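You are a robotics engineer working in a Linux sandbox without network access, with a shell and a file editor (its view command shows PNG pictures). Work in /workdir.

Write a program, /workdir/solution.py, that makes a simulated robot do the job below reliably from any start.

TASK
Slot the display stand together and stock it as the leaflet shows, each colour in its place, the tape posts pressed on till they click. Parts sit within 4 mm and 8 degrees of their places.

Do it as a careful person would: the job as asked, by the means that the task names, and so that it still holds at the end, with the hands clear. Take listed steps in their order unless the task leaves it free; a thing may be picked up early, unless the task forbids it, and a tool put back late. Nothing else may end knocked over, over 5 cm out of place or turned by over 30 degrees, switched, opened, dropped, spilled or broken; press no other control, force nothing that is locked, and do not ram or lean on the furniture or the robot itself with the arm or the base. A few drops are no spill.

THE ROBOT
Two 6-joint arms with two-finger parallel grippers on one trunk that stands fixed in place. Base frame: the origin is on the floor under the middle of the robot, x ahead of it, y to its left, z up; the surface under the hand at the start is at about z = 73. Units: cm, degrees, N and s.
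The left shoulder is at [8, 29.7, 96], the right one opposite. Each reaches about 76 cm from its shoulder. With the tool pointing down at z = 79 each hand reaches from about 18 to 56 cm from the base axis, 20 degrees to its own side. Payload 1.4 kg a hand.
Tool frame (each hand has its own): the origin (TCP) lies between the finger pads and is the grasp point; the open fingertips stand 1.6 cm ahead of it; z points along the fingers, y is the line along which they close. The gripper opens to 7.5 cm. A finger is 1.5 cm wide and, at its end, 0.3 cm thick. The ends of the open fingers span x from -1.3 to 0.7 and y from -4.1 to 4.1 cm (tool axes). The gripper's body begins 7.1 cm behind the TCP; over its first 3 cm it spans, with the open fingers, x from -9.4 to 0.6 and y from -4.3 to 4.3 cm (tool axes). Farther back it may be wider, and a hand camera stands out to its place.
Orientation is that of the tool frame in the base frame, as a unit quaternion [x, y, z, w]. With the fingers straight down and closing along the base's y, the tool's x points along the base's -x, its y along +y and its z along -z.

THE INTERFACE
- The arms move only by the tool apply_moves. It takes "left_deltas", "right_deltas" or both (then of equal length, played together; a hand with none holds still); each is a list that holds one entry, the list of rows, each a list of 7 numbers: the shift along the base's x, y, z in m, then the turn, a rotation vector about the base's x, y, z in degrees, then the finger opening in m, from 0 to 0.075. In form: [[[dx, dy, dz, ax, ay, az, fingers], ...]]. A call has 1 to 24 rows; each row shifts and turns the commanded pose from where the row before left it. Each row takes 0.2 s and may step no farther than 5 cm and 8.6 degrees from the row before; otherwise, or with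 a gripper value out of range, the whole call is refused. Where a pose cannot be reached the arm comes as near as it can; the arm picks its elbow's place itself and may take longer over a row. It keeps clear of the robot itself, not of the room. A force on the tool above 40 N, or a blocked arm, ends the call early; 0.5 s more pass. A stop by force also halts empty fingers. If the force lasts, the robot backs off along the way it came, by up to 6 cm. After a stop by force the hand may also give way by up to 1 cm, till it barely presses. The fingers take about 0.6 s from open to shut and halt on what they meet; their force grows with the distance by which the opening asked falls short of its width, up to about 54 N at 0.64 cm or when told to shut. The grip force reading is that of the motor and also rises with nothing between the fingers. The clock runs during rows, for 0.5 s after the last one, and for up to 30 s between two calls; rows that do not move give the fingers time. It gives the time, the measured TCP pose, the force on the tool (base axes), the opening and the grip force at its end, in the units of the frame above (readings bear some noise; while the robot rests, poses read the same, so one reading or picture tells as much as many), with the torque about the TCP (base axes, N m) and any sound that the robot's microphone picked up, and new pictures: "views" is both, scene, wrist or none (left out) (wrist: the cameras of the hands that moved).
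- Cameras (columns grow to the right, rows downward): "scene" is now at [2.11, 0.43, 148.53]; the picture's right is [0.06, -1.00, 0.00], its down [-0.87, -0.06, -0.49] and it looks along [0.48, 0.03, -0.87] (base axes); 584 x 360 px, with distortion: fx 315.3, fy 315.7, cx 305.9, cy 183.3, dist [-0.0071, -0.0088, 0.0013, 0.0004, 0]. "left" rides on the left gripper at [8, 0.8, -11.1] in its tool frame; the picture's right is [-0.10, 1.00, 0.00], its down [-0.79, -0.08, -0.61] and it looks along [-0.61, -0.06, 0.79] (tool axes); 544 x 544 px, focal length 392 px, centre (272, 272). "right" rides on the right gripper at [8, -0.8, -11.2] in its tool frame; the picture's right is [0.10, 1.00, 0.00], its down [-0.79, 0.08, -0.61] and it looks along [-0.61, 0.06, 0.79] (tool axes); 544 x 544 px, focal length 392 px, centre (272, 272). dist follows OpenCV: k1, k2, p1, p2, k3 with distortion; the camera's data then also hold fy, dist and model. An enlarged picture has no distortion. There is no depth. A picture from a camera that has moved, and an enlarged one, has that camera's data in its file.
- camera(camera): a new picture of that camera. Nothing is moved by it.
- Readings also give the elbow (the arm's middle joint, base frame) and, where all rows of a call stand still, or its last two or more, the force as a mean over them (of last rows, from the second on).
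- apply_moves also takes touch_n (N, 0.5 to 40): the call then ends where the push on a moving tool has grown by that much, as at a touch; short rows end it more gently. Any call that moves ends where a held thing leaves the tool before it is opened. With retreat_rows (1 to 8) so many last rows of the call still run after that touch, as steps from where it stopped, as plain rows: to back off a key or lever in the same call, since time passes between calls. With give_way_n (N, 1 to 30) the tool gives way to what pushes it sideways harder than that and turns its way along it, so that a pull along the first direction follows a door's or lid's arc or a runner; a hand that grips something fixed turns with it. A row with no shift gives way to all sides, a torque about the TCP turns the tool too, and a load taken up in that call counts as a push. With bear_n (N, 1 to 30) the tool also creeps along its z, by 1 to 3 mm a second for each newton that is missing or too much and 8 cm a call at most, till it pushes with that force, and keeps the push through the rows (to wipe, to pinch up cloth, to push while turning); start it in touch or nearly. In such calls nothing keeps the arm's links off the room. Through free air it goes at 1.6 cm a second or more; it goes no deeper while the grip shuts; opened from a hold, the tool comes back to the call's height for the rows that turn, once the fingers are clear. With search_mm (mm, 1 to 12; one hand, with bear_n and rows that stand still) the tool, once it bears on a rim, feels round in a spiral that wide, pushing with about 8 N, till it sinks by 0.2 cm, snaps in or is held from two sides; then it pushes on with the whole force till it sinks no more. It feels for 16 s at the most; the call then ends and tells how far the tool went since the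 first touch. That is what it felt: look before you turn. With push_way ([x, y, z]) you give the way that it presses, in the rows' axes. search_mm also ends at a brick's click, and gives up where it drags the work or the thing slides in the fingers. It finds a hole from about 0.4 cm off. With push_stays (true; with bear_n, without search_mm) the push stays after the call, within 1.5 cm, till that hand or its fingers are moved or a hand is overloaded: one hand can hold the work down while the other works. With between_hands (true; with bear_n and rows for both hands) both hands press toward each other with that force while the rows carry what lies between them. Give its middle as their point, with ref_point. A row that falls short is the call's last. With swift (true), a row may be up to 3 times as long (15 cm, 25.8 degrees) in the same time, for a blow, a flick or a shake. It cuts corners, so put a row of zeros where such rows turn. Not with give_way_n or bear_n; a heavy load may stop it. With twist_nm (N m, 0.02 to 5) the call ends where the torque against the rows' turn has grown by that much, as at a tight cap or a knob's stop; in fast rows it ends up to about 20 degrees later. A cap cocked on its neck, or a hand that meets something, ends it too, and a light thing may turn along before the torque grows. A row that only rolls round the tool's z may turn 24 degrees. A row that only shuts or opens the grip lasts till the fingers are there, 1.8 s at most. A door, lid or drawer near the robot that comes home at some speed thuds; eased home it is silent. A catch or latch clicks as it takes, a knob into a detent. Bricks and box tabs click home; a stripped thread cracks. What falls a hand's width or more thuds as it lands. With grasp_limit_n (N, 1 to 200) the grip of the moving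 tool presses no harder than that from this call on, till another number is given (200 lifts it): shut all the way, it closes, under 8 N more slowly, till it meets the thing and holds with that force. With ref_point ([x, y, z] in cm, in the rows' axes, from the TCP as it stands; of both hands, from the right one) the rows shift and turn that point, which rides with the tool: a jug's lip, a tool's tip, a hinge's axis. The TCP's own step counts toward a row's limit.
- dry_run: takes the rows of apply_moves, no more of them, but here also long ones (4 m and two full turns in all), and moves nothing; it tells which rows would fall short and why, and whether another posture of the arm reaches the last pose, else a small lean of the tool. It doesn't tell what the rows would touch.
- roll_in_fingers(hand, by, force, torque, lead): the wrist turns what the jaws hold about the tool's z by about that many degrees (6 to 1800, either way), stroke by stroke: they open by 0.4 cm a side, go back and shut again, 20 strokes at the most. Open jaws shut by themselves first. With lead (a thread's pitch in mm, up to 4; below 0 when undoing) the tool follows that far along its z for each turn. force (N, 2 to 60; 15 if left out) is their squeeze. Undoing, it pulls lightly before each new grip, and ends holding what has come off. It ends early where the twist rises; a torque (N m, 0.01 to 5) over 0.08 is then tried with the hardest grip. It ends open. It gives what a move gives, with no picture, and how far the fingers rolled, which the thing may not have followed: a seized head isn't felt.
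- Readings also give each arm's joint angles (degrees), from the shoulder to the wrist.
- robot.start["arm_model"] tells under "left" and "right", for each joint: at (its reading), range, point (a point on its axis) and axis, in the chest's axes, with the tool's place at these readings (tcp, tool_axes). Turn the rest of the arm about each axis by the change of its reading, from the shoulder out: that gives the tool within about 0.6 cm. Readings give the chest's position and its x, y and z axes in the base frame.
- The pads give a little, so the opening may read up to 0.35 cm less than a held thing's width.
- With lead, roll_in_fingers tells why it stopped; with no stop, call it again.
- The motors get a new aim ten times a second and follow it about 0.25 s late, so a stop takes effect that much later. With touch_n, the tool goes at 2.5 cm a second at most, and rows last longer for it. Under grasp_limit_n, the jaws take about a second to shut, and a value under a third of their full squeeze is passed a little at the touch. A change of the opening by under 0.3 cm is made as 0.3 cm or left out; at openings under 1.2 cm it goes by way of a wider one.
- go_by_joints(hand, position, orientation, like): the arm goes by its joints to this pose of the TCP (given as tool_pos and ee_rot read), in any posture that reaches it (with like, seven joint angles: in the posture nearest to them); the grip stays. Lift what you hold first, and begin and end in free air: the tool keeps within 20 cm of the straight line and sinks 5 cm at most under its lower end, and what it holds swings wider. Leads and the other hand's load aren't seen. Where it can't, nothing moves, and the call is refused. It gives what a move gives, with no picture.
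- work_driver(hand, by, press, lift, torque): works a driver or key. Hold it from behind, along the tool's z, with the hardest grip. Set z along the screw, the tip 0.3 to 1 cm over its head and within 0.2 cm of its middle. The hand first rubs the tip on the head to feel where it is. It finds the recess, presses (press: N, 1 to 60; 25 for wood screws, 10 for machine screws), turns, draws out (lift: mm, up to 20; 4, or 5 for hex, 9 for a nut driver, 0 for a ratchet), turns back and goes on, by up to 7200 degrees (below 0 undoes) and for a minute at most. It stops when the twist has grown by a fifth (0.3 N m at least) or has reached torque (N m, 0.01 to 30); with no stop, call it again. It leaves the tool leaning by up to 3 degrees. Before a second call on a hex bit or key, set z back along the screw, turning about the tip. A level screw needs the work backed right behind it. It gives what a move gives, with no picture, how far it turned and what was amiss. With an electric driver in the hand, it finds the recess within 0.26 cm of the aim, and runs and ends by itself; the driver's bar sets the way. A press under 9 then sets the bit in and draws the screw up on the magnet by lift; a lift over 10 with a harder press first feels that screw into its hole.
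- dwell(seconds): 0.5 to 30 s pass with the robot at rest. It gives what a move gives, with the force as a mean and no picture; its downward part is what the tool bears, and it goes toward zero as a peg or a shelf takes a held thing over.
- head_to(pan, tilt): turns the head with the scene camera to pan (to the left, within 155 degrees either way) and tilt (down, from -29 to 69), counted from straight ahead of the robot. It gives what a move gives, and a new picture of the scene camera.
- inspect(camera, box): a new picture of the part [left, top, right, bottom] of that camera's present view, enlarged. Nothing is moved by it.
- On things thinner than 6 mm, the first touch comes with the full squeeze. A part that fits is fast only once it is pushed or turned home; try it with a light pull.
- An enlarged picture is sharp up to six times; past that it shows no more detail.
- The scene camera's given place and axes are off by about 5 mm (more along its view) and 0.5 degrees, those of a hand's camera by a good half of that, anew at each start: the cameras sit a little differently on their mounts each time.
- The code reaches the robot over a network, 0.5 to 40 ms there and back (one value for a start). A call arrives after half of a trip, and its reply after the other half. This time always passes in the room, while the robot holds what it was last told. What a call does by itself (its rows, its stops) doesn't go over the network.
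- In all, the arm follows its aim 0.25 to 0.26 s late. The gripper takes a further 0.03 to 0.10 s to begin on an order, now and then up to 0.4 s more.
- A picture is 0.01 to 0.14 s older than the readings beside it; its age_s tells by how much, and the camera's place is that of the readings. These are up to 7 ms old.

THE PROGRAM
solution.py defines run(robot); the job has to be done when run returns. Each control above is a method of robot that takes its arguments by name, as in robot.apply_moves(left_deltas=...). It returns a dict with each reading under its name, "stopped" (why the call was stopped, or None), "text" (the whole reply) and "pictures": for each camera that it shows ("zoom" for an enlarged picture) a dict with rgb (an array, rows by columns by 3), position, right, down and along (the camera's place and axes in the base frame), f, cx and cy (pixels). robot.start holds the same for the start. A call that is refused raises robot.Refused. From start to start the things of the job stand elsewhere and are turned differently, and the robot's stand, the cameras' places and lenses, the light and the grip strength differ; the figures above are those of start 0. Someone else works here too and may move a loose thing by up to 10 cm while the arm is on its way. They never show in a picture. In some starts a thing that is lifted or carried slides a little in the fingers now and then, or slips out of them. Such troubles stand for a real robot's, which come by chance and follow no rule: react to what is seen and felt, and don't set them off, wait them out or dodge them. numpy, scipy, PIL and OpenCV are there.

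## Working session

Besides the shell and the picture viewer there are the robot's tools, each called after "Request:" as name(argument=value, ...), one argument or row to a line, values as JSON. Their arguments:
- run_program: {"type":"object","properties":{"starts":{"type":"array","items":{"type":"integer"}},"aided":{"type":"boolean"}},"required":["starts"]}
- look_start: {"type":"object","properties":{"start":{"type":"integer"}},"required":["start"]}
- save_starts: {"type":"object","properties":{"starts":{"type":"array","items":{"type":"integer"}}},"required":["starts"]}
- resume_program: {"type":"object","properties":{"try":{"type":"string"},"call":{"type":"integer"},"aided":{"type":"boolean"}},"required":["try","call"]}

Start 0 reads:
clock: 0.0
left_tool_pos: [30.21, 25.78, 101.03]
left_ee_rot: [0.004, 1.0, 0.003, 0.003]
left_wrist_force: [-1.1, 0.0, 0.0]
left_moment: [-0.07, 0.01, 0.01]
left_grip_width: 7.5
left_finger_force: 0.0
left_joint angles: [8.6, 3.7, 0.0, 93.9, 82.1, 90.3, 8.3]
left_elbow: [9.7, 29.4, 122.3]
right_tool_pos: [26.98, -4.75, 94.67]
right_ee_rot: [-0.007, 1.0, -0.004, 0.006]
right_wrist_force: [0.3, -0.5, 0.8]
right_moment: [0.01, -0.03, 0.05]
right_grip_width: 7.5
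right_finger_force: 0.1
right_joint angles: [45.3, 19.1, 0.0, 89.6, 71.2, 90.9, 44.6]
right_elbow: [13.5, -22.4, 120.89]
chest position: [0.0, 0.0, 96.01]
chest axes: [[1.0, 0.0, 0.0], [0.0, 1.0, 0.0], [0.0, 0.0, 1.0]]
head pan, tilt: [3.7, 61.0]
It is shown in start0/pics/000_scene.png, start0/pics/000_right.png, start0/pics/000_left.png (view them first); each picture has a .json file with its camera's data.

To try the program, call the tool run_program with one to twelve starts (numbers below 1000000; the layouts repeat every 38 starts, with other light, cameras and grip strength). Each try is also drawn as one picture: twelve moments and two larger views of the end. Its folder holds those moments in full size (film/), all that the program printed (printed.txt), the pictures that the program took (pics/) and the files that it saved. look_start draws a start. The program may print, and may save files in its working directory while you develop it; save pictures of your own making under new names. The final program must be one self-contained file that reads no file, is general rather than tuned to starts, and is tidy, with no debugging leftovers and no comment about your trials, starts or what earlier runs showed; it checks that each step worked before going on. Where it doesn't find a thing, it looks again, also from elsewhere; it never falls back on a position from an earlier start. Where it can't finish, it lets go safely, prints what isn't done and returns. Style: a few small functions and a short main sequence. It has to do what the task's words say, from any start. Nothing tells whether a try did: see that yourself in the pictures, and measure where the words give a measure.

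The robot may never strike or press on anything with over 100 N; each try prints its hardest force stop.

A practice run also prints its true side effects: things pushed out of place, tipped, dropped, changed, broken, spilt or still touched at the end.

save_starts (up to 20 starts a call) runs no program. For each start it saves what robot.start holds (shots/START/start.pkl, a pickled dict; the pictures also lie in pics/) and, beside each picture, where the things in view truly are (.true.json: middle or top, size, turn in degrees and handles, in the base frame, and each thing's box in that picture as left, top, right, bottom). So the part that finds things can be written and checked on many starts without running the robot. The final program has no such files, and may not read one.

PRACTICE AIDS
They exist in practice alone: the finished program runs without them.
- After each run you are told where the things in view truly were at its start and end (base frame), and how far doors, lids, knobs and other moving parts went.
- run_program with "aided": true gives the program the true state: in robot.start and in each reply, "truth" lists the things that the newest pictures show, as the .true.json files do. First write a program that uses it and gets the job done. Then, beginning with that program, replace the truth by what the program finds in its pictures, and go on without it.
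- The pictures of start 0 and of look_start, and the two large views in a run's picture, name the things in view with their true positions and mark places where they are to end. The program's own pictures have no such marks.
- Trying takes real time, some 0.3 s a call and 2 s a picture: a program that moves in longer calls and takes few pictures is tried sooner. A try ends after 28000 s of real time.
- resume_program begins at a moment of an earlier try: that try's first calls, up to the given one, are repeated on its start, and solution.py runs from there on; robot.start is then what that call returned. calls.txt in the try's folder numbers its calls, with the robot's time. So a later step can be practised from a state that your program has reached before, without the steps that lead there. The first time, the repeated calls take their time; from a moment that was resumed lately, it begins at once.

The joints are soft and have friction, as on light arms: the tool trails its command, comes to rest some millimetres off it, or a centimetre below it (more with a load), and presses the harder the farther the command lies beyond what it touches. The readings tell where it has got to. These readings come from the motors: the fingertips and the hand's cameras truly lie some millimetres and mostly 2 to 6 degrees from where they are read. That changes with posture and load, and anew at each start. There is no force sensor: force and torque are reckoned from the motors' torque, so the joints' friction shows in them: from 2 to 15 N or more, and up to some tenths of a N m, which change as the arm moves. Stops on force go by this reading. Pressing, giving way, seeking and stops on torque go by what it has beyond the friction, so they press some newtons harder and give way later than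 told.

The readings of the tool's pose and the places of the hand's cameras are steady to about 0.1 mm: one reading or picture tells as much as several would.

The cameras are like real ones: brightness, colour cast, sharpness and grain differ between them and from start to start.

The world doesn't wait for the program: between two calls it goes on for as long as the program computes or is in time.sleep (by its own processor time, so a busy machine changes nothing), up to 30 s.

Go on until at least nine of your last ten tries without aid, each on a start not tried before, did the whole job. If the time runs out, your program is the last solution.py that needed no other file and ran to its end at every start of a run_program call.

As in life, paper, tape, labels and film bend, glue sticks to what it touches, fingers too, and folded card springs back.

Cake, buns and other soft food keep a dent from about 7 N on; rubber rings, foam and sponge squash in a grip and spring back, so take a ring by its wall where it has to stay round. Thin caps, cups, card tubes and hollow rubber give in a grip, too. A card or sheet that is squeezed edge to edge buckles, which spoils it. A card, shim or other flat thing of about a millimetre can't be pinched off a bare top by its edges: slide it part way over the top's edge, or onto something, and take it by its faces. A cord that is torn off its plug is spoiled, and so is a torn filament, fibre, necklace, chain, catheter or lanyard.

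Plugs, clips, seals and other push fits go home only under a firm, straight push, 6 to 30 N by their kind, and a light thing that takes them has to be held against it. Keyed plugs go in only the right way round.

```bash
cd /workdir; ls -laR . | head -50; cat start0/pics/*.json; nproc; free -g
```

```text
.:
total 16
drwxr-xr-x  4 agent agent 4096 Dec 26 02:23 .
drwxr-xr-x 22 root  root  4096 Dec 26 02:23 ..
drwxr-xr-x  2 agent agent 4096 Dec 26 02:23 pics
drwxr-xr-x  3 agent agent 4096 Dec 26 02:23 start0

./pics:
total 8
drwxr-xr-x 2 agent agent 4096 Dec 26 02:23 .
drwxr-xr-x 4 agent agent 4096 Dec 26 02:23 ..

./start0:
total 12
drwxr-xr-x 3 agent agent 4096 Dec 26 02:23 .
drwxr-xr-x 4 agent agent 4096 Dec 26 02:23 ..
drwxr-xr-x 2 agent agent 4096 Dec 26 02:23 pics

./start0/pics:
total 1060
drwxr-xr-x 2 agent agent   4096 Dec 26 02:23 .
drwxr-xr-x 3 agent agent   4096 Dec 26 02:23 ..
-rw-r--r-- 1 agent agent    195 Jan  1  1970 000_left.json
-rw-r--r-- 1 agent agent 431083 Jan  1  1970 000_left.png
-rw-r--r-- 1 agent agent    195 Jan  1  1970 000_right.json
-rw-r--r-- 1 agent agent 351527 Jan  1  1970 000_right.png
-rw-r--r-- 1 agent agent    271 Jan  1  1970 000_scene.json
-rw-r--r-- 1 agent agent 274443 Jan  1  1970 000_scene.png
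{"position": [22.12, 26.73, 112.17], "right": [0.1042, 0.9945, 0.0061], "down": [0.7831, -0.0859, 0.616], "along": [0.6131, -0.0594, -0.7877], "f": 392.5, "cx": 272.0, "cy": 272.0, "age_s": 0.11}{"position": [18.9, -5.56, 105.75], "right": [-0.1103, 0.9939, -0.0098], "down": [0.7786, 0.0925, 0.6208], "along": [0.6178, 0.0608, -0.784], "f": 392.5, "cx": 272.0, "cy": 272.0, "age_s": 0.116}{"position": [2.11, 0.43, 148.53], "right": [0.0646, -0.9979, 0.0], "down": [-0.8724, -0.0565, -0.4855], "along": [0.4845, 0.0314, -0.8742], "f": 315.3, "cx": 305.9, "cy": 183.3, "fy": 315.7, "dist": [-0.0071, -0.0088, 0.0013, 0.0004, 0], "model": "radial", "age_s": 0.1}2
               total        used        free      shared  buff/cache   available
Mem:               3           0           3           0           0           3
Swap:              0           0           0
```

View /workdir/start0/pics/000_scene.png

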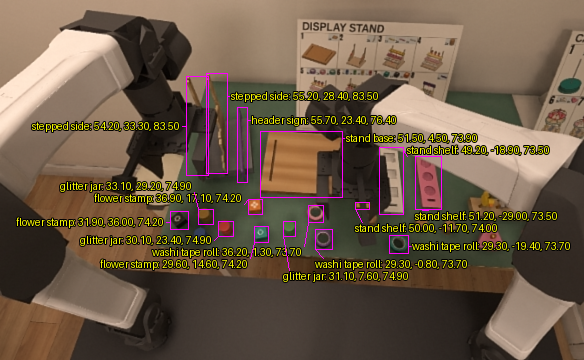

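View /workdir/start0/pics/000_right.png

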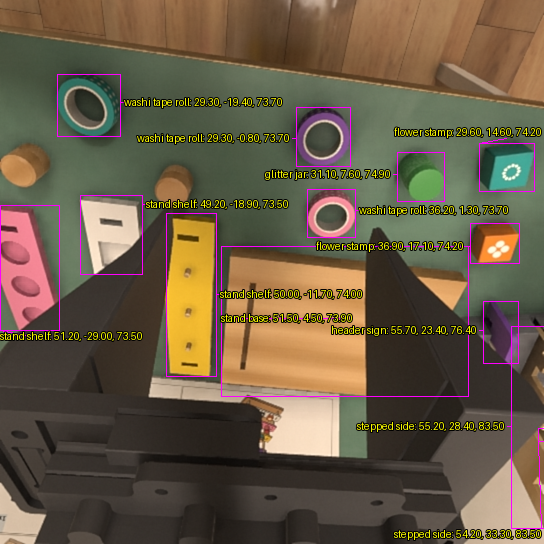

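View /workdir/start0/pics/000_left.png

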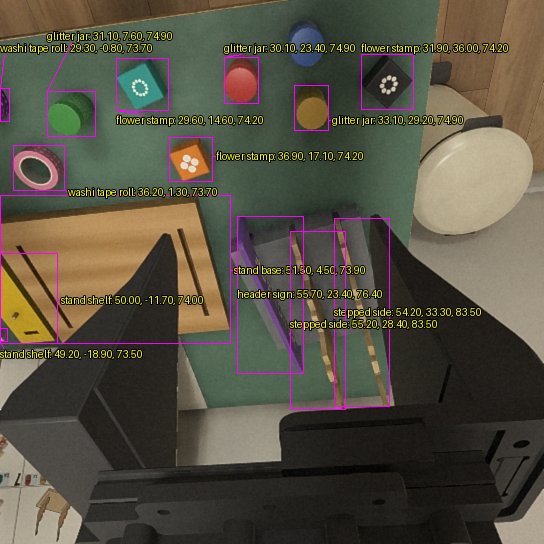

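Request:
save_starts(
  starts=[0,1,2,3,4,5,6,7,8,9,10,11,12,13,14,15,16,17,18,19],
)

```text
shots/0: start.pkl, pics/000_scene.true.json, pics/000_right.true.json, pics/000_left.true.json
shots/1: start.pkl, pics/000_scene.true.json, pics/000_right.true.json, pics/000_left.true.json
shots/2: start.pkl, pics/000_scene.true.json, pics/000_right.true.json, pics/000_left.true.json
shots/3: start.pkl, pics/000_scene.true.json, pics/000_right.true.json, pics/000_left.true.json
shots/4: start.pkl, pics/000_scene.true.json, pics/000_right.true.json, pics/000_left.true.json
shots/5: start.pkl, pics/000_scene.true.json, pics/000_right.true.json, pics/000_left.true.json
shots/6: start.pkl, pics/000_scene.true.json, pics/000_right.true.json, pics/000_left.true.json
shots/7: start.pkl, pics/000_scene.true.json, pics/000_right.true.json, pics/000_left.true.json
shots/8: start.pkl, pics/000_scene.true.json, pics/000_right.true.json, pics/000_left.true.json
shots/9: start.pkl, pics/000_scene.true.json, pics/000_right.true.json, pics/000_left.true.json
shots/10: start.pkl, pics/000_scene.true.json, pics/000_right.true.json, pics/000_left.true.json
shots/11: start.pkl, pics/000_scene.true.json, pics/000_right.true.json, pics/000_left.true.json
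shots/12: start.pkl, pics/000_scene.true.json, pics/000_right.true.json, pics/000_left.true.json
shots/13: start.pkl, pics/000_scene.true.json, pics/000_right.true.json, pics/000_left.true.json
shots/14: start.pkl, pics/000_scene.true.json, pics/000_right.true.json, pics/000_left.true.json
shots/15: start.pkl, pics/000_scene.true.json, pics/000_right.true.json, pics/000_left.true.json
shots/16: start.pkl, pics/000_scene.true.json, pics/000_right.true.json, pics/000_left.true.json
shots/17: start.pkl, pics/000_scene.true.json, pics/000_right.true.json, pics/000_left.true.json
shots/18: start.pkl, pics/000_scene.true.json, pics/000_right.true.json, pics/000_left.true.json
shots/19: start.pkl, pics/000_scene.true.json, pics/000_right.true.json, pics/000_left.true.json
```

Request:
look_start(
  start=1,
)

```text
clock: 0.0
left_tool_pos: [30.17, 14.45, 98.01]
left_ee_rot: [0.004, 1.0, 0.007, 0.001]
left_wrist_force: [-0.3, -0.2, -0.4]
left_moment: [-0.02, -0.03, 0.04]
left_grip_width: 7.5
left_finger_force: 0.0
left_joint angles: [29.0, 11.9, 0.0, 91.4, 77.0, 90.8, 28.5]
left_elbow: [12.51, 26.39, 121.8]
right_tool_pos: [35.31, -17.38, 94.7]
right_ee_rot: [-0.005, 1.0, 0.007, -0.002]
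right_wrist_force: [0.4, -0.4, -0.5]
right_moment: [-0.02, -0.04, -0.01]
right_grip_width: 7.5
right_finger_force: 0.0
right_joint angles: [20.2, 19.6, 0.0, 89.1, 71.3, 89.2, 19.7]
right_elbow: [16.17, -26.19, 120.91]
chest position: [-0.0, -0.01, 95.99]
chest axes: [[1.0, 0.0, 0.0], [0.0, 1.0, 0.0], [0.0, 0.0, 1.0]]
head pan, tilt: [-3.8, 53.3]
pictures: runs/002_start1/pics/000_scene.png, runs/002_start1/pics/000_right.png, runs/002_start1/pics/000_left.png
```

```bash
cd /workdir; ls shots/0 shots/0/pics runs/*; python3 -c "
import json
d=json.load(open('shots/0/pics/000_scene.true.json'))
print(type(d))
for x in (d if isinstance(d,list) else d.items()): print(x)
import pickle
s=pickle.load(open('shots/0/start.pkl','rb'))
for k,v in s.items():
    if k!='pictures': print(k,':',v)
for k,v in s['pictures'].items(): print(k,{a:(b if a!='rgb' else b.shape) for a,b in v.items()})
"; python3 -V; pip list 2>/dev/null
```

```text
runs/002_start1:
pics

shots/0:
pics
start.pkl

shots/0/pics:
000_left.json
000_left.png
000_left.true.json
000_right.json
000_right.png
000_right.true.json
000_scene.json
000_scene.png
000_scene.true.json
<class 'dict'>
('time_s', 0.0)
('things', [{'name': 'stand base', 'centre': [51.5, 4.5, 73.9], 'size': [24.0, 20.0, 1.8], 'yaw': -90.0, 'tilt': 0, 'foot_top_z': [73.0, 74.8], 'box': [260, 131, 342, 197]}, {'name': 'stepped side', 'centre': [54.2, 33.3, 83.5], 'size': [0.6, 18.1, 19.9], 'yaw': -78.0, 'tilt': 0, 'foot_top_z': [73.6, 93.5], 'box': [186, 76, 208, 175]}, {'name': 'stepped side', 'centre': [55.2, 28.4, 83.5], 'size': [0.6, 18.1, 19.9], 'yaw': -78.0, 'tilt': 0, 'foot_top_z': [73.6, 93.5], 'box': [206, 73, 227, 173]}, {'name': 'header sign', 'centre': [55.7, 23.4, 76.4], 'size': [23.0, 0.6, 5.6], 'yaw': 12.0, 'tilt': 0, 'foot_top_z': [73.6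, 79.2], 'box': [237, 107, 247, 182]}, {'name': 'stand shelf', 'centre': [49.2, -18.9, 73.5], 'size': [23.0, 5.0, 1.0], 'yaw': 0.0, 'tilt': 0, 'foot_top_z': [73.0, 74.0], 'box': [379, 147, 403, 214]}, {'name': 'stand shelf', 'centre': [51.2, -29.0, 73.5], 'size': [23.0, 5.0, 1.0], 'yaw': 0.0, 'tilt': 0, 'foot_top_z': [73.0, 74.0], 'box': [415, 156, 441, 209]}, {'name': 'stand shelf', 'centre': [50.0, -11.7, 74.0], 'size': [23.0, 5.0, 2.0], 'yaw': 0.0, 'tilt': 0, 'foot_top_z': [73.0, 75.0], 'box': [355, 202, 369, 209]}, {'name': 'washi tape roll', 'centre': [29.3, -19.4, 73.7], 'size': [4.2, 4.2, 1.5], 'yaw': 96.0, 'tilt': 0, 'foot_top_z': [73.0, 74.5], 'box': [389, 235, 408, 253]}, {'name': 'flower stamp', 'centre': [36.9, 17.1, 74.2], 'size': [3.0, 3.0, 2.4], 'yaw': -78.0, 'tilt': 0, 'foot_top_z': [73.0, 75.4], 'box': [248, 199, 262, 214]}, {'name': 'washi tape roll', 'centre': [36.2, 1.3, 73.7], 'size': [4.2, 4.2, 1.5], 'yaw': -30.0, 'tilt': 0, 'foot_top_z': [73.0, 74.5], 'box': [308, 205, 323, 222]}, {'name': 'flower stamp', 'centre': [31.9, 36.0, 74.2], 'size': [3.0, 3.0, 2.4], 'yaw': -134.0, 'tilt': 0, 'foot_top_z': [73.0, 75.4], 'box': [170, 211, 188, 229]}, {'name': 'washi tape roll', 'centre': [29.3, -0.8, 73.7], 'size': [4.2, 4.2, 1.5], 'yaw': 86.0, 'tilt': 0, 'foot_top_z': [73.0, 74.5], 'box': [315, 229, 332, 249]}, {'name': 'flower stamp', 'centre': [29.6, 14.6, 74.2], 'size': [3.0, 3.0, 2.4], 'yaw': 106.0, 'tilt': 0, 'foot_top_z': [73.0, 75.4], 'box': [254, 226, 268, 242]}, {'name': 'glitter jar', 'centre': [30.1, 23.4, 74.9], 'size': [2.8, 2.8, 3.8], 'yaw': 114.0, 'tilt': 0, 'foot_top_z': [73.0, 76.8], 'box': [218, 221, 233, 236]}, {'name': 'glitter jar', 'centre': [33.1, 29.2, 74.9], 'size': [2.8, 2.8, 3.8], 'yaw': -94.0, 'tilt': 0, 'foot_top_z': [73.0, 76.8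], 'box': [198, 209, 213, 224]}, {'name': 'glitter jar', 'centre': [31.1, 7.6, 74.9], 'size': [2.8, 2.8, 3.8], 'yaw': 176.0, 'tilt': 0, 'foot_top_z': [73.0, 76.8], 'box': [283, 221, 295, 236]}])
stopped : None
text : clock: 0.0
left_tool_pos: [30.21, 25.78, 101.03]
left_ee_rot: [0.004, 1.0, 0.003, 0.003]
left_wrist_force: [-1.1, 0.0, 0.0]
left_moment: [-0.07, 0.01, 0.01]
left_grip_width: 7.5
left_finger_force: 0.0
left_joint angles: [8.6, 3.7, 0.0, 93.9, 82.1, 90.3, 8.3]
left_elbow: [9.7, 29.4, 122.3]
right_tool_pos: [26.98, -4.75, 94.67]
right_ee_rot: [-0.007, 1.0, -0.004, 0.006]
right_wrist_force: [0.3, -0.5, 0.8]
right_moment: [0.01, -0.03, 0.05]
right_grip_width: 7.5
right_finger_force: 0.1
right_joint angles: [45.3, 19.1, 0.0, 89.6, 71.2, 90.9, 44.6]
right_elbow: [13.5, -22.4, 120.89]
chest position: [0.0, 0.0, 96.01]
chest axes: [[1.0, 0.0, 0.0], [0.0, 1.0, 0.0], [0.0, 0.0, 1.0]]
head pan, tilt: [3.7, 61.0]
clock : 0.0
left_tool_pos : [30.21, 25.78, 101.03]
left_ee_rot : [0.004, 1.0, 0.003, 0.003]
left_wrist_force : [-1.1, 0.0, 0.0]
left_moment : [-0.07, 0.01, 0.01]
left_grip_width : 7.5
left_finger_force : 0.0
left_joint angles : [8.6, 3.7, 0.0, 93.9, 82.1, 90.3, 8.3]
left_elbow : [9.7, 29.4, 122.3]
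right_tool_pos : [26.98, -4.75, 94.67]
right_ee_rot : [-0.007, 1.0, -0.004, 0.006]
right_wrist_force : [0.3, -0.5, 0.8]
right_moment : [0.01, -0.03, 0.05]
right_grip_width : 7.5
right_finger_force : 0.1
right_joint angles : [45.3, 19.1, 0.0, 89.6, 71.2, 90.9, 44.6]
right_elbow : [13.5, -22.4, 120.89]
chest position : [0.0, 0.0, 96.01]
chest axes : [[1.0, 0.0, 0.0], [0.0, 1.0, 0.0], [0.0, 0.0, 1.0]]
head pan, tilt : [3.7, 61.0]
arm_model : {'left': {'at': [8.65, 3.71, 0.0, 93.86, 82.13, 90.32, 8.25], 'range': [[-148.0, 173.0], [-88.0, 118.0], [0.0, 0.0], [2.0, 175.0], [-88.0, 88.0], [2.0, 178.0], [-118.0, 118.0]], 'point': [[6.0, 30.0, -4.09], [7.98, 29.7, 0.0], [7.98, 29.7, 0.0], [9.67, 29.44, 26.34], [34.46, 25.67, 29.07], [38.4, 25.07, 21.69], [34.52, 25.68, 18.14]], 'axis': [[0.0, 0.0, -1.0], [0.1503, 0.9886, 0.0], [0.0, 0.0, 0.0], [0.1503, 0.9886, 0.0], [0.1503, 0.9886, 0.0], [0.9886, -0.1503, 0.0053], [-0.0061, -0.0048, 1.0]], 'slides': [False, False, False, False, False, False, False], 'tcp': [30.2, 25.78, 5.01], 'tool_axes': [[-1.0, 0.0068, -0.0061], [0.0068, 1.0, 0.0048], [0.0061, 0.0048, -1.0]]}, 'right': {'at': [45.32, 19.15, 0.0, 89.57, 71.16, 90.88, 44.56], 'range': [[-148.0, 173.0], [-88.0, 118.0], [0.0, 0.0], [2.0, 175.0], [-88.0, 88.0], [2.0, 178.0], [-118.0, 118.0]], 'point': [[6.0, -30.0, -4.09], [7.4, -28.58, 0.0], [7.4, -28.58, 0.0], [13.49, -22.42, 24.94], [31.16, -4.55, 22.76], [33.95, -1.73, 15.37], [31.22, -4.57, 11.83]], 'axis': [[0.0, 0.0, 1.0], [-0.7111, 0.7031, 0.0], [0.0, 0.0, 0.0], [-0.7111, 0.7031, 0.0], [-0.7111, 0.7031, 0.0], [-0.7031, -0.7111, -0.0021], [0.0124, -0.0093, -0.9999]], 'slides': [False, False, False, False, False, False, False], 'tcp': [26.98, -4.75, -1.32], 'tool_axes': [[-0.9998, -0.0134, -0.0123], [-0.0133, 0.9999, -0.0095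], [0.0124, -0.0093, -0.9999]]}}
scene {'position': array([  2.11,   0.43, 148.53]), 'right': array([ 0.0646, -0.9979,  0.    ]), 'down': array([-0.8724, -0.0565, -0.4855]), 'along': array([ 0.4845,  0.0314, -0.8742]), 'f': 315.3, 'cx': 305.9, 'cy': 183.3, 'fy': 315.7, 'dist': array([-0.0071, -0.0088,  0.0013,  0.0004,  0.    ]), 'model': 'radial', 'age_s': 0.1, 'rgb': (360, 584, 3)}
right {'position': array([ 18.9 ,  -5.56, 105.75]), 'right': array([-0.1103,  0.9939, -0.0098]), 'down': array([0.7786, 0.0925, 0.6208]), 'along': array([ 0.6178,  0.0608, -0.784 ]), 'f': 392.5, 'cx': 272.0, 'cy': 272.0, 'age_s': 0.116, 'rgb': (544, 544, 3)}
left {'position': array([ 22.12,  26.73, 112.17]), 'right': array([0.1042, 0.9945, 0.0061]), 'down': array([ 0.7831, -0.0859,  0.616 ]), 'along': array([ 0.6131, -0.0594, -0.7877]), 'f': 392.5, 'cx': 272.0, 'cy': 272.0, 'age_s': 0.11, 'rgb': (544, 544, 3)}
Python 3.13.15
```

View /workdir/runs/002_start1/pics/000_scene.png

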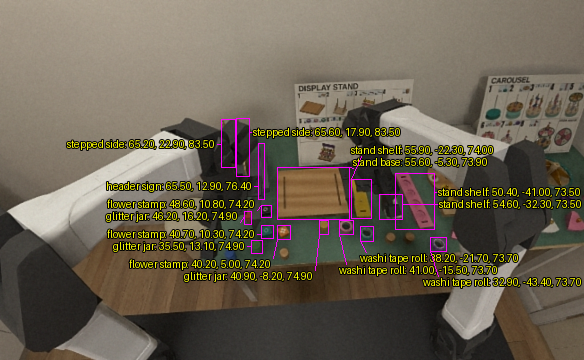

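Request:
save_starts(
  starts=[20,21,22,23,24,25,26,27,28,29,30,31,32,33,34,35,36,37],
)

```text
shots/20: start.pkl, pics/000_scene.true.json, pics/000_right.true.json, pics/000_left.true.json
shots/21: start.pkl, pics/000_scene.true.json, pics/000_right.true.json, pics/000_left.true.json
shots/22: start.pkl, pics/000_scene.true.json, pics/000_right.true.json, pics/000_left.true.json
shots/23: start.pkl, pics/000_scene.true.json, pics/000_right.true.json, pics/000_left.true.json
shots/24: start.pkl, pics/000_scene.true.json, pics/000_right.true.json, pics/000_left.true.json
shots/25: start.pkl, pics/000_scene.true.json, pics/000_right.true.json, pics/000_left.true.json
shots/26: start.pkl, pics/000_scene.true.json, pics/000_right.true.json, pics/000_left.true.json
shots/27: start.pkl, pics/000_scene.true.json, pics/000_right.true.json, pics/000_left.true.json
shots/28: start.pkl, pics/000_scene.true.json, pics/000_right.true.json, pics/000_left.true.json
shots/29: start.pkl, pics/000_scene.true.json, pics/000_right.true.json, pics/000_left.true.json
shots/30: start.pkl, pics/000_scene.true.json, pics/000_right.true.json, pics/000_left.true.json
shots/31: start.pkl, pics/000_scene.true.json, pics/000_right.true.json, pics/000_left.true.json
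shots/32: start.pkl, pics/000_scene.true.json, pics/000_right.true.json, pics/000_left.true.json
shots/33: start.pkl, pics/000_scene.true.json, pics/000_right.true.json, pics/000_left.true.json
shots/34: start.pkl, pics/000_scene.true.json, pics/000_right.true.json, pics/000_left.true.json
shots/35: start.pkl, pics/000_scene.true.json, pics/000_right.true.json, pics/000_left.true.json
shots/36: start.pkl, pics/000_scene.true.json, pics/000_right.true.json, pics/000_left.true.json
shots/37: start.pkl, pics/000_scene.true.json, pics/000_right.true.json, pics/000_left.true.json
```

```bash
cd /workdir; cat > summ.py <<'E'
import json,sys,pickle,glob
for s in range(38):
    th={}
    for c in ['scene','left','right']:
        d=json.load(open(f'shots/{s}/pics/000_{c}.true.json'))
        for t in d['things']:
            th[(t['name'],tuple(t['centre']))]=t
    print('---',s)
    g={}
    for (n,c),t in sorted(th.items()):
        g.setdefault(n,[]).append(f"({c[0]:.0f},{c[1]:.0f},{c[2]:.1f}|{t['yaw']:.0f})" if n in('stand base','stepped side','header sign','stand shelf') else f"({c[0]:.0f},{c[1]:.0f})")
    print('; '.join(f"{n.split()[-1]} {''.join(v)}" for n,v in g.items()))
E
python3 summ.py; python3 -c "
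import numpy,scipy,cv2,PIL;print(numpy.__version__,scipy.__version__,cv2.__version__,PIL.__version__)"; python3 -c "import matplotlib" ; python3 -c "import mujoco"; which gcc g++
```

```text
--- 0
stamp (30,15)(32,36)(37,17); jar (30,23)(31,8)(33,29); sign (56,23,76.4|12); base (52,4,73.9|-90); shelf (49,-19,73.5|0)(50,-12,74.0|0)(51,-29,73.5|0); side (54,33,83.5|-78)(55,28,83.5|-78); roll (29,-19)(29,-1)(36,1)
--- 1
stamp (40,5)(41,10)(49,11); jar (36,13)(41,-8)(46,16); sign (66,13,76.4|5); base (56,-5,73.9|-90); shelf (50,-41,73.5|4)(55,-32,73.5|0)(56,-22,74.0|0); side (65,23,83.5|-85)(66,18,83.5|-85); roll (33,-43)(38,-22)(41,-16)
--- 2
stamp (36,-8)(42,-6)(42,29); jar (35,19)(41,12)(42,22); sign (57,15,76.4|-4); base (56,-5,73.9|-92); shelf (56,-40,73.5|6)(56,-23,74.0|-1)(56,-31,73.5|0); side (58,20,83.5|-94)(59,25,83.5|-94); roll (33,-33)(34,-16)(36,-40)
--- 3
stamp (36,29)(44,25)(46,32); jar (31,23)(37,23)(48,38); sign (63,28,76.4|17); base (52,10,73.9|-90); shelf (48,-7,74.0|-1)(50,-16,73.5|1)(51,-24,73.5|0); side (61,38,83.5|-73)(62,33,83.5|-73); roll (28,-1)(29,-29)(33,11)
--- 4
stamp (29,12)(35,30)(38,38); jar (31,5)(31,40)(37,18); sign (51,28,76.4|0); base (52,10,73.9|-90); shelf (50,-8,74.0|7)(51,-24,73.5|0)(51,-16,73.5|0); side (52,34,83.5|-90)(52,38,83.5|-90); roll (30,-27)(31,-14)(35,10)
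--- 5
stamp (46,-19)(47,-1)(49,5); jar (39,16)(40,5)(40,-7); sign (61,11,76.4|-1); base (62,-10,73.9|-90); shelf (60,-46,73.5|2)(61,-29,74.0|-2)(61,-36,73.5|0); side (62,16,83.5|-91)(62,21,83.5|-91); roll (39,-19)(44,-27)(46,-11)
--- 6
stamp (35,20)(37,38)(42,16); jar (35,11)(37,31)(42,7); sign (56,28,76.4|3); base (56,10,73.9|-90); shelf (53,-23,73.5|2)(56,-16,73.5|0)(56,-8,74.0|0); side (56,38,83.5|-87)(57,33,83.5|-87); roll (34,-13)(34,-3)(36,4)
--- 7
stamp (41,-6)(45,23)(46,10); jar (39,23)(40,9)(40,-26); sign (61,13,76.4|-2); base (62,-6,73.9|-90); shelf (60,-31,73.5|2)(61,-22,74.0|4)(61,-39,73.5|0); side (62,18,83.5|-92)(62,23,83.5|-92); roll (39,-12)(41,-45)(43,-37)
--- 8
stamp (22,14)(26,20)(29,37); jar (28,4)(31,31)(37,32); sign (54,28,76.4|1); base (46,11,73.9|-89); shelf (44,-27,73.5|-8)(45,-18,73.5|-5)(45,-6,74.0|3); side (55,33,83.5|-89)(55,38,83.5|-89); roll (26,-23)(28,-7)(28,-15)
--- 9
stamp (40,16)(41,8)(44,31); jar (36,6)(39,21)(40,-14); sign (64,20,76.4|4); base (56,2,73.9|-91); shelf (56,-35,73.5|-3)(56,-26,73.5|0)(56,-18,74.0|0); side (64,30,83.5|-86)(64,25,83.5|-86); roll (32,-14)(33,-22)(36,-35)
--- 10
stamp (42,18)(43,12)(50,22); jar (42,-10)(44,25)(47,34); sign (66,25,76.4|-5); base (61,4,73.9|-88); shelf (58,-30,73.5|-11)(61,-21,73.5|2)(61,-13,74.0|0); side (67,30,83.5|-95)(67,35,83.5|-95); roll (41,-1)(42,-32)(43,-17)
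--- 11
stamp (29,13)(34,4)(39,26); jar (30,-11)(34,-2)(39,17); sign (56,15,76.4|-6); base (52,-6,73.9|-90); shelf (51,-41,73.5|-7)(51,-31,73.5|0)(51,-23,74.0|0); side (57,20,83.5|-96)(58,25,83.5|-96); roll (30,-22)(34,-33)(36,-9)
--- 12
stamp (35,-19)(38,11)(42,20); jar (34,22)(35,-12)(40,29); sign (57,12,76.4|-10); base (56,-6,73.9|-87); shelf (53,-38,73.5|-2)(56,-31,73.5|0)(56,-23,74.0|0); side (59,17,83.5|-100)(60,22,83.5|-100); roll (35,-43)(36,-26)(37,-36)
--- 13
stamp (34,13)(34,19)(38,25); jar (29,19)(29,-7)(34,31); sign (53,22,76.4|12); base (50,4,73.9|-91); shelf (50,-13,74.0|-1)(51,-30,73.5|6)(51,-21,73.5|0); side (51,32,83.5|-78)(52,27,83.5|-78); roll (31,-27)(34,-14)(36,-6)
--- 14
stamp (48,21)(51,13)(55,21); jar (37,20)(39,-4)(41,26); sign (68,15,76.4|-1); base (60,-4,73.9|-84); shelf (58,-43,73.5|6)(60,-23,74.0|3)(61,-32,73.5|1); side (69,20,83.5|-91)(69,25,83.5|-91); roll (38,-13)(41,-42)(43,-27)
--- 15
stamp (30,16)(37,29)(37,10); jar (30,29)(32,37)(38,4); sign (54,23,76.4|7); base (52,4,73.9|-90); shelf (51,-30,73.5|-3)(51,-21,73.5|0)(51,-13,74.0|0); side (53,33,83.5|-83)(54,28,83.5|-83); roll (28,-31)(35,-13)(37,-4)
--- 16
stamp (46,-17)(46,13)(50,6); jar (40,8)(40,-4)(43,20); sign (65,10,76.4|-5); base (61,-11,73.9|-92); shelf (61,-29,74.0|0)(61,-44,73.5|0)(61,-36,73.5|0); side (66,14,83.5|-95)(67,19,83.5|-95); roll (42,-48)(42,-27)(44,-34)
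--- 17
stamp (41,25)(46,24)(49,31); jar (33,3)(34,28)(40,18); sign (61,18,76.4|-11); base (56,-1,73.9|-93); shelf (56,-34,73.5|0)(56,-26,73.5|0)(56,-18,74.0|0); side (63,23,83.5|-101)(64,28,83.5|-101); roll (36,-8)(37,-31)(39,-18)
--- 18
stamp (37,36)(37,13)(43,10); jar (41,22)(42,36)(43,3); sign (57,25,76.4|-3); base (56,4,73.9|-90); shelf (56,-29,73.5|0)(56,-21,73.5|0)(56,-13,74.0|0); side (58,30,83.5|-93)(58,35,83.5|-93); roll (35,1)(37,-19)(39,-29)
--- 19
stamp (25,3)(30,19)(32,4); jar (24,10)(28,-11)(34,30); sign (48,20,76.4|5); base (46,-0,73.9|-90); shelf (46,-34,73.5|0)(46,-26,73.5|0)(46,-18,74.0|0); side (48,30,83.5|-85)(48,25,83.5|-85); roll (24,-24)(29,-34)(32,-3)
--- 20
stamp (42,16)(45,28)(47,4); jar (39,9)(41,31)(42,4); sign (66,19,76.4|12); base (62,-0,73.9|-90); shelf (60,-18,74.0|3)(61,-27,73.5|1)(61,-34,73.5|0); side (64,28,83.5|-78)(65,24,83.5|-78); roll (41,-25)(42,-13)(43,-38)
--- 21
stamp (24,31)(26,21)(31,37); jar (23,39)(37,19)(59,12); sign (44,26,76.4|3); base (44,3,73.9|-89); shelf (44,-20,73.5|-1)(46,-29,73.5|0)(46,-13,74.0|0); side (44,36,83.5|-87)(44,31,83.5|-87); roll (25,-21)(27,4)(31,-33)
--- 22
stamp (26,32)(28,25)(29,6); jar (30,-2)(32,18)(35,23); sign (54,22,76.4|-6); base (46,4,73.9|-90); shelf (45,-13,74.0|2)(46,-29,73.5|-4)(46,-21,73.5|0); side (55,27,83.5|-96)(56,32,83.5|-96); roll (23,-8)(26,-34)(29,-18)
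--- 23
stamp (36,25)(36,11)(46,16); jar (36,20)(38,-6)(38,1); sign (61,16,76.4|-4); base (56,-6,73.9|-90); shelf (54,-31,73.5|-4)(56,-39,73.5|0)(56,-23,74.0|0); side (62,21,83.5|-94)(62,26,83.5|-94); roll (34,-34)(34,-17)(40,-41)
--- 24
stamp (35,4)(41,19)(45,24); jar (35,17)(38,-1)(47,18); sign (62,14,76.4|-8); base (55,-5,73.9|-89); shelf (56,-39,73.5|0)(56,-31,73.5|0)(56,-23,74.0|0); side (63,19,83.5|-98)(64,24,83.5|-98); roll (33,-12)(35,-24)(40,-40)
--- 25
stamp (40,12)(41,-10)(51,16); jar (42,23)(43,3)(47,-4); sign (65,14,76.4|11); base (62,-7,73.9|-89); shelf (58,-31,73.5|-1)(61,-39,73.5|0)(61,-23,74.0|0); side (64,24,83.5|-79)(65,19,83.5|-79); roll (40,-17)(41,-25)(48,-45)
--- 26
stamp (36,25)(37,10)(42,-2); jar (35,17)(35,-5)(46,19); sign (61,16,76.4|-5); base (56,-6,73.9|-90); shelf (56,-39,73.5|0)(56,-31,73.5|0)(56,-23,74.0|0); side (62,20,83.5|-95)(62,25,83.5|-95); roll (39,-23)(40,-12)(41,-35)
--- 27
stamp (28,12)(28,27)(30,34); jar (25,6)(27,0)(34,24); sign (49,29,76.4|-20); base (45,9,73.9|-89); shelf (46,-25,73.5|6)(46,-16,73.5|0)(46,-8,74.0|0); side (51,33,83.5|-110)(53,38,83.5|-110); roll (23,-15)(29,-7)(30,-17)
--- 28
stamp (42,25)(44,8)(54,29); jar (38,9)(40,15)(45,19); sign (67,18,76.4|1); base (62,-0,73.9|-90); shelf (58,-29,73.5|-1)(60,-18,74.0|3)(61,-36,73.5|3); side (67,28,83.5|-89)(67,23,83.5|-89); roll (38,-3)(40,-24)(42,-32)
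--- 29
stamp (46,34)(49,14)(58,30); jar (45,-11)(49,21)(50,27); sign (73,24,76.4|6); base (66,4,73.9|-90); shelf (65,-21,73.5|3)(66,-29,73.5|0)(66,-13,74.0|0); side (73,34,83.5|-84)(73,28,83.5|-84); roll (42,11)(43,-23)(43,-32)
--- 30
stamp (31,-6)(38,-7)(40,7); jar (29,5)(30,-12)(34,18); sign (56,8,76.4|15); base (52,-10,73.9|-90); shelf (50,-28,74.0|-4)(51,-43,73.5|2)(51,-36,73.5|0); side (54,18,83.5|-75)(56,13,83.5|-75); roll (31,-38)(33,-29)(35,-48)
--- 31
stamp (34,20)(42,24)(50,18); jar (34,4)(37,34)(42,16); sign (65,18,76.4|2); base (56,-0,73.9|-90); shelf (56,-34,73.5|0)(56,-26,73.5|0)(56,-18,74.0|0); side (65,28,83.5|-88)(65,23,83.5|-88); roll (35,-39)(36,-26)(38,-11)
--- 32
stamp (32,6)(38,20)(43,25); jar (37,-6)(39,12)(41,6); sign (61,14,76.4|20); base (56,-6,73.9|-90); shelf (56,-41,73.5|-11)(56,-23,74.0|-2)(56,-31,73.5|0); side (58,23,83.5|-70)(60,18,83.5|-70); roll (37,-13)(39,-44)(40,-21)
--- 33
stamp (40,23)(43,10)(46,23); jar (38,10)(38,6)(42,16); sign (59,16,76.4|1); base (56,-6,73.9|-90); shelf (54,-42,73.5|-10)(55,-24,74.0|-3)(56,-31,73.5|0); side (59,26,83.5|-89)(59,21,83.5|-89); roll (31,-17)(37,-31)(38,-15)
--- 34
stamp (47,30)(47,-9); jar (40,13)(40,-6)(45,19)(51,23); sign (71,17,76.4|-2); base (62,-0,73.9|-90); shelf (60,-27,73.5|-1)(61,-38,73.5|10)(61,-17,74.0|3); side (72,22,83.5|-92)(72,27,83.5|-92); roll (39,-15)(40,-33)(41,-22)
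--- 35
stamp (32,30)(40,33)(42,11); jar (34,11)(35,4)(38,25); sign (55,25,76.4|-9); base (56,4,73.9|-90); shelf (54,-12,74.0|3)(56,-29,73.5|0)(56,-21,73.5|0); side (56,30,83.5|-99)(57,34,83.5|-99); roll (32,-6)(39,-20)(40,-4)
--- 36
stamp (39,4)(49,14)(52,26); jar (38,23)(41,30)(45,-16); sign (67,14,76.4|3); base (62,-5,73.9|-90); shelf (59,-43,73.5|2)(60,-23,74.0|-1)(61,-31,73.5|0); side (67,24,83.5|-87)(67,19,83.5|-87); roll (40,-23)(42,-45)(46,-1)
--- 37
stamp (40,7)(46,14)(50,32); jar (40,14)(48,6)(48,22); sign (64,22,76.4|-3); base (62,4,73.9|-90); shelf (55,-14,74.0|2)(60,-31,73.5|0)(60,-22,73.5|7); side (65,27,83.5|-93)(66,32,83.5|-93); roll (37,-14)(39,-22)(47,-2)
2.3.5 1.16.1 4.12.0 12.3.0Traceback (most recent call last):
  File "<string>", line 1, in <module>
    import matplotlib
ModuleNotFoundError: No module named 'matplotlib'
which: no gcc in (/usr/local/sbin:/usr/local/bin:/usr/sbin:/usr/bin:/sbin:/bin)
which: no g++ in (/usr/local/sbin:/usr/local/bin:/usr/sbin:/usr/bin:/sbin:/bin)
```

```bash
cd /workdir; cat > solution.py <<'E'
import numpy as np, pickle
from PIL import Image
def run(robot):
    r=robot.start
    print(r['text'])
    for h,s in (('left',1),('right',-1)):
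        q=[0,1,0,0]
        r=robot.go_by_joints(hand=h,position=[20,s*45,105],orientation=q)
        print(r['text'])
    r=robot.head_to(pan=0,tilt=45)
    print(r['text'])
    Image.fromarray(r['pictures']['scene']['rgb']).save('a_scene.png')
    for i,b in enumerate([[300,80,400,140],[380,80,480,140],[300,130,400,190],[380,130,480,190],[290,70,490,200],[180,150,380,280],[330,180,530,320],[180,230,380,350]]):
        r=robot.inspect(camera='scene',box=b)
        print(r['text'],{a:(b if a!='rgb' else b.shape) for a,b in r['pictures']['zoom'].items()})
E
```

```text
(no output)
```

Request:
run_program(
  starts=[0],
)

```text
start 0: the program crashed; ended at 0 s after 1 calls; force stops 0; side effects: none; picture: runs/004_start0/film.png
truly, at the start (base frame, cm): stand base middle [51.5, 4.5, 73.9], turned -90.0 degrees; stepped side middle [54.2, 33.3, 83.5], turned -78.0 degrees; stepped side middle [55.2, 28.4, 83.5], turned -78.0 degrees; header sign middle [55.7, 23.4, 76.4], turned 12.0 degrees; stand shelf middle [49.2, -18.9, 73.5], turned 0.0 degrees; stand shelf middle [51.2, -29.0, 73.5], turned 0.0 degrees; stand shelf middle [50.0, -11.7, 74.0], turned 0.0 degrees; washi tape roll middle [29.3, -19.4, 73.7], turned 96.0 degrees; flower stamp middle [36.9, 17.1, 74.2], turned -78.0 degrees; washi tape roll middle [36.2, 1.3, 73.7], turned -30.0 degrees; flower stamp middle [31.9, 36.0, 74.2], turned -134.0 degrees; washi tape roll middle [29.3, -0.8, 73.7], turned 86.0 degrees; flower stamp middle [29.6, 14.6, 74.2], turned 106.0 degrees; glitter jar middle [30.1, 23.4, 74.9], turned 114.0 degrees; glitter jar middle [33.1, 29.2, 74.9], turned -94.0 degrees; glitter jar middle [31.1, 7.6, 74.9], turned 176.0 degrees
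truly, at the end (base frame, cm): stand base middle [51.5, 4.5, 73.9], turned -90.0 degrees; stepped side middle [54.2, 33.3, 83.5], turned -78.0 degrees; stepped side middle [55.2, 28.4, 83.5], turned -78.0 degrees; header sign middle [55.7, 23.4, 76.4], turned 12.0 degrees; stand shelf middle [49.2, -18.9, 73.5], turned 0.0 degrees; stand shelf middle [51.2, -29.0, 73.5], turned 0.0 degrees; stand shelf middle [50.0, -11.7, 74.0], turned 0.0 degrees; washi tape roll middle [29.3, -19.4, 73.7], turned 96.0 degrees; flower stamp middle [36.9, 17.1, 74.2], turned -78.0 degrees; washi tape roll middle [36.2, 1.3, 73.7], turned -30.0 degrees; flower stamp middle [31.9, 36.0, 74.2], turned -134.0 degrees; washi tape roll middle [29.3, -0.8, 73.7], turned 86.0 degrees; flower stamp middle [29.6, 14.6, 74.2], turned 106.0 degrees; glitter jar middle [30.1, 23.4, 74.9], turned 114.0 degrees; glitter jar middle [33.1, 29.2, 74.9], turned -94.0 degrees; glitter jar middle [31.1, 7.6, 74.9], turned 176.0 degrees
clock: 0.0
left_tool_pos: [30.21, 25.78, 101.03]
left_ee_rot: [0.004, 1.0, 0.003, 0.003]
left_wrist_force: [-1.1, 0.0, 0.0]
left_moment: [-0.07, 0.01, 0.01]
left_grip_width: 7.5
left_finger_force: 0.0
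left_joint angles: [8.6, 3.7, 0.0, 93.9, 82.1, 90.3, 8.3]
left_elbow: [9.7, 29.4, 122.3]
right_tool_pos: [26.98, -4.75, 94.67]
right_ee_rot: [-0.007, 1.0, -0.004, 0.006]
right_wrist_force: [0.3, -0.5, 0.8]
right_moment: [0.01, -0.03, 0.05]
right_grip_width: 7.5
right_finger_force: 0.1
right_joint angles: [45.3, 19.1, 0.0, 89.6, 71.2, 90.9, 44.6]
right_elbow: [13.5, -22.4, 120.89]
chest position: [0.0, 0.0, 96.01]
chest axes: [[1.0, 0.0, 0.0], [0.0, 1.0, 0.0], [0.0, 0.0, 1.0]]
head pan, tilt: [3.7, 61.0]
Traceback (most recent call last):
  File "solution.py", line 8, in run
    r=robot.go_by_joints(hand=h,position=[20,s*45,105],orientation=q)
Refused: it found no way there; nothing moved
```

```bash
cd /workdir; cat > kin0.py <<'E'
import pickle, numpy as np
from scipy.spatial.transform import Rotation as Rot
np.set_printoptions(precision=3,suppress=True)
for i in (0,9,24):
  s=pickle.load(open(f'shots/{i}/start.pkl','rb'))
  for h in ('left','right'):
    m=s['arm_model'][h]
    P=np.array(m['point']);A=np.array(m['axis']);q=np.array(m['at']);t=np.array(m['tcp']);T=np.array(m['tool_axes'])
    for j in range(7):
        if j==2: continue
        R=Rot.from_rotvec(A[j]*np.radians(-q[j])).as_matrix()
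        P[j+1:]=(P[j+1:]-P[j])@R.T+P[j];A[j+1:]=A[j+1:]@R.T;t=R@(t-P[j])+P[j];T=T@R.T
    print(h);print(np.c_[P,A]);print(t,T.ravel())
E
python3 kin0.py
```

```text
left
[[ 6.    30.    -4.09   0.     0.    -1.   ]
 [ 8.003 30.001 -0.    -0.     1.     0.   ]
 [ 8.003 30.001 -0.     0.     0.     0.   ]
 [ 8.005 29.998 26.395 -0.     1.     0.   ]
 [ 1.997 29.997 50.893 -0.     1.     0.   ]
 [-1.949 29.995 58.294 -1.    -0.     0.   ]
 [ 1.998 26.466 58.294 -0.     1.    -0.   ]]
[ 6.399 13.363 58.302] [ 1.  0. -0.  0.  0.  1.  0. -1.  0.]
right
[[  6.    -30.     -4.09    0.      0.      1.   ]
 [  7.994 -29.997   0.     -0.      1.      0.   ]
 [  7.994 -29.997   0.      0.      0.      0.   ]
 [  7.996 -29.996  26.401  -0.      1.      0.   ]
 [  1.994 -29.998  50.903  -0.      1.      0.   ]
 [ -1.957 -29.999  58.301   1.      0.      0.   ]
 [  1.989 -26.467  58.302  -0.      1.     -0.   ]]
[  6.391 -13.369  58.301] [ 1.  0.  0.  0.  0. -1. -0.  1. -0.]
left
[[ 6.    30.    -4.09   0.     0.    -1.   ]
 [ 8.004 30.    -0.    -0.     1.     0.   ]
 [ 8.004 30.    -0.     0.     0.     0.   ]
 [ 8.003 29.995 26.395 -0.     1.     0.   ]
 [ 1.996 29.998 50.893 -0.     1.    -0.   ]
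 [-1.951 30.005 58.299 -1.    -0.     0.   ]
 [ 1.999 26.48  58.29  -0.     1.     0.   ]]
[ 6.395 13.371 58.293] [ 1.  0. -0.  0. -0.  1.  0. -1. -0.]
right
[[  6.    -30.     -4.09    0.      0.      1.   ]
 [  7.997 -29.999   0.     -0.      1.      0.   ]
 [  7.997 -29.999   0.      0.      0.      0.   ]
 [  7.998 -29.994  26.397  -0.      1.     -0.   ]
 [  1.993 -29.999  50.902  -0.      1.      0.   ]
 [ -1.948 -29.997  58.302   1.      0.      0.   ]
 [  2.001 -26.467  58.305   0.      1.      0.   ]]
[  6.4   -13.373  58.306] [ 1.  0.  0.  0.  0. -1.  0.  1.  0.]
left
[[ 6.    30.    -4.09   0.     0.    -1.   ]
 [ 8.002 29.995  0.     0.     1.     0.   ]
 [ 8.002 29.995  0.     0.     0.     0.   ]
 [ 7.998 29.996 26.395  0.     1.     0.   ]
 [ 1.991 29.993 50.897  0.     1.     0.   ]
 [-1.958 29.997 58.296 -1.     0.     0.   ]
 [ 1.991 26.464 58.302  0.     1.     0.   ]]
[ 6.389 13.362 58.297] [ 1. -0. -0.  0. -0.  1. -0. -1. -0.]
right
[[  6.    -30.     -4.09    0.      0.      1.   ]
 [  8.001 -30.003  -0.      0.      1.      0.   ]
 [  8.001 -30.003  -0.      0.      0.      0.   ]
 [  8.003 -30.003  26.402   0.      1.     -0.   ]
 [  2.006 -29.998  50.902   0.      1.     -0.   ]
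 [ -1.941 -30.001  58.299   1.     -0.     -0.   ]
 [  2.007 -26.467  58.304   0.      1.     -0.   ]]
[  6.409 -13.367  58.296] [ 1. -0. -0. -0. -0. -1.  0.  1. -0.]
```

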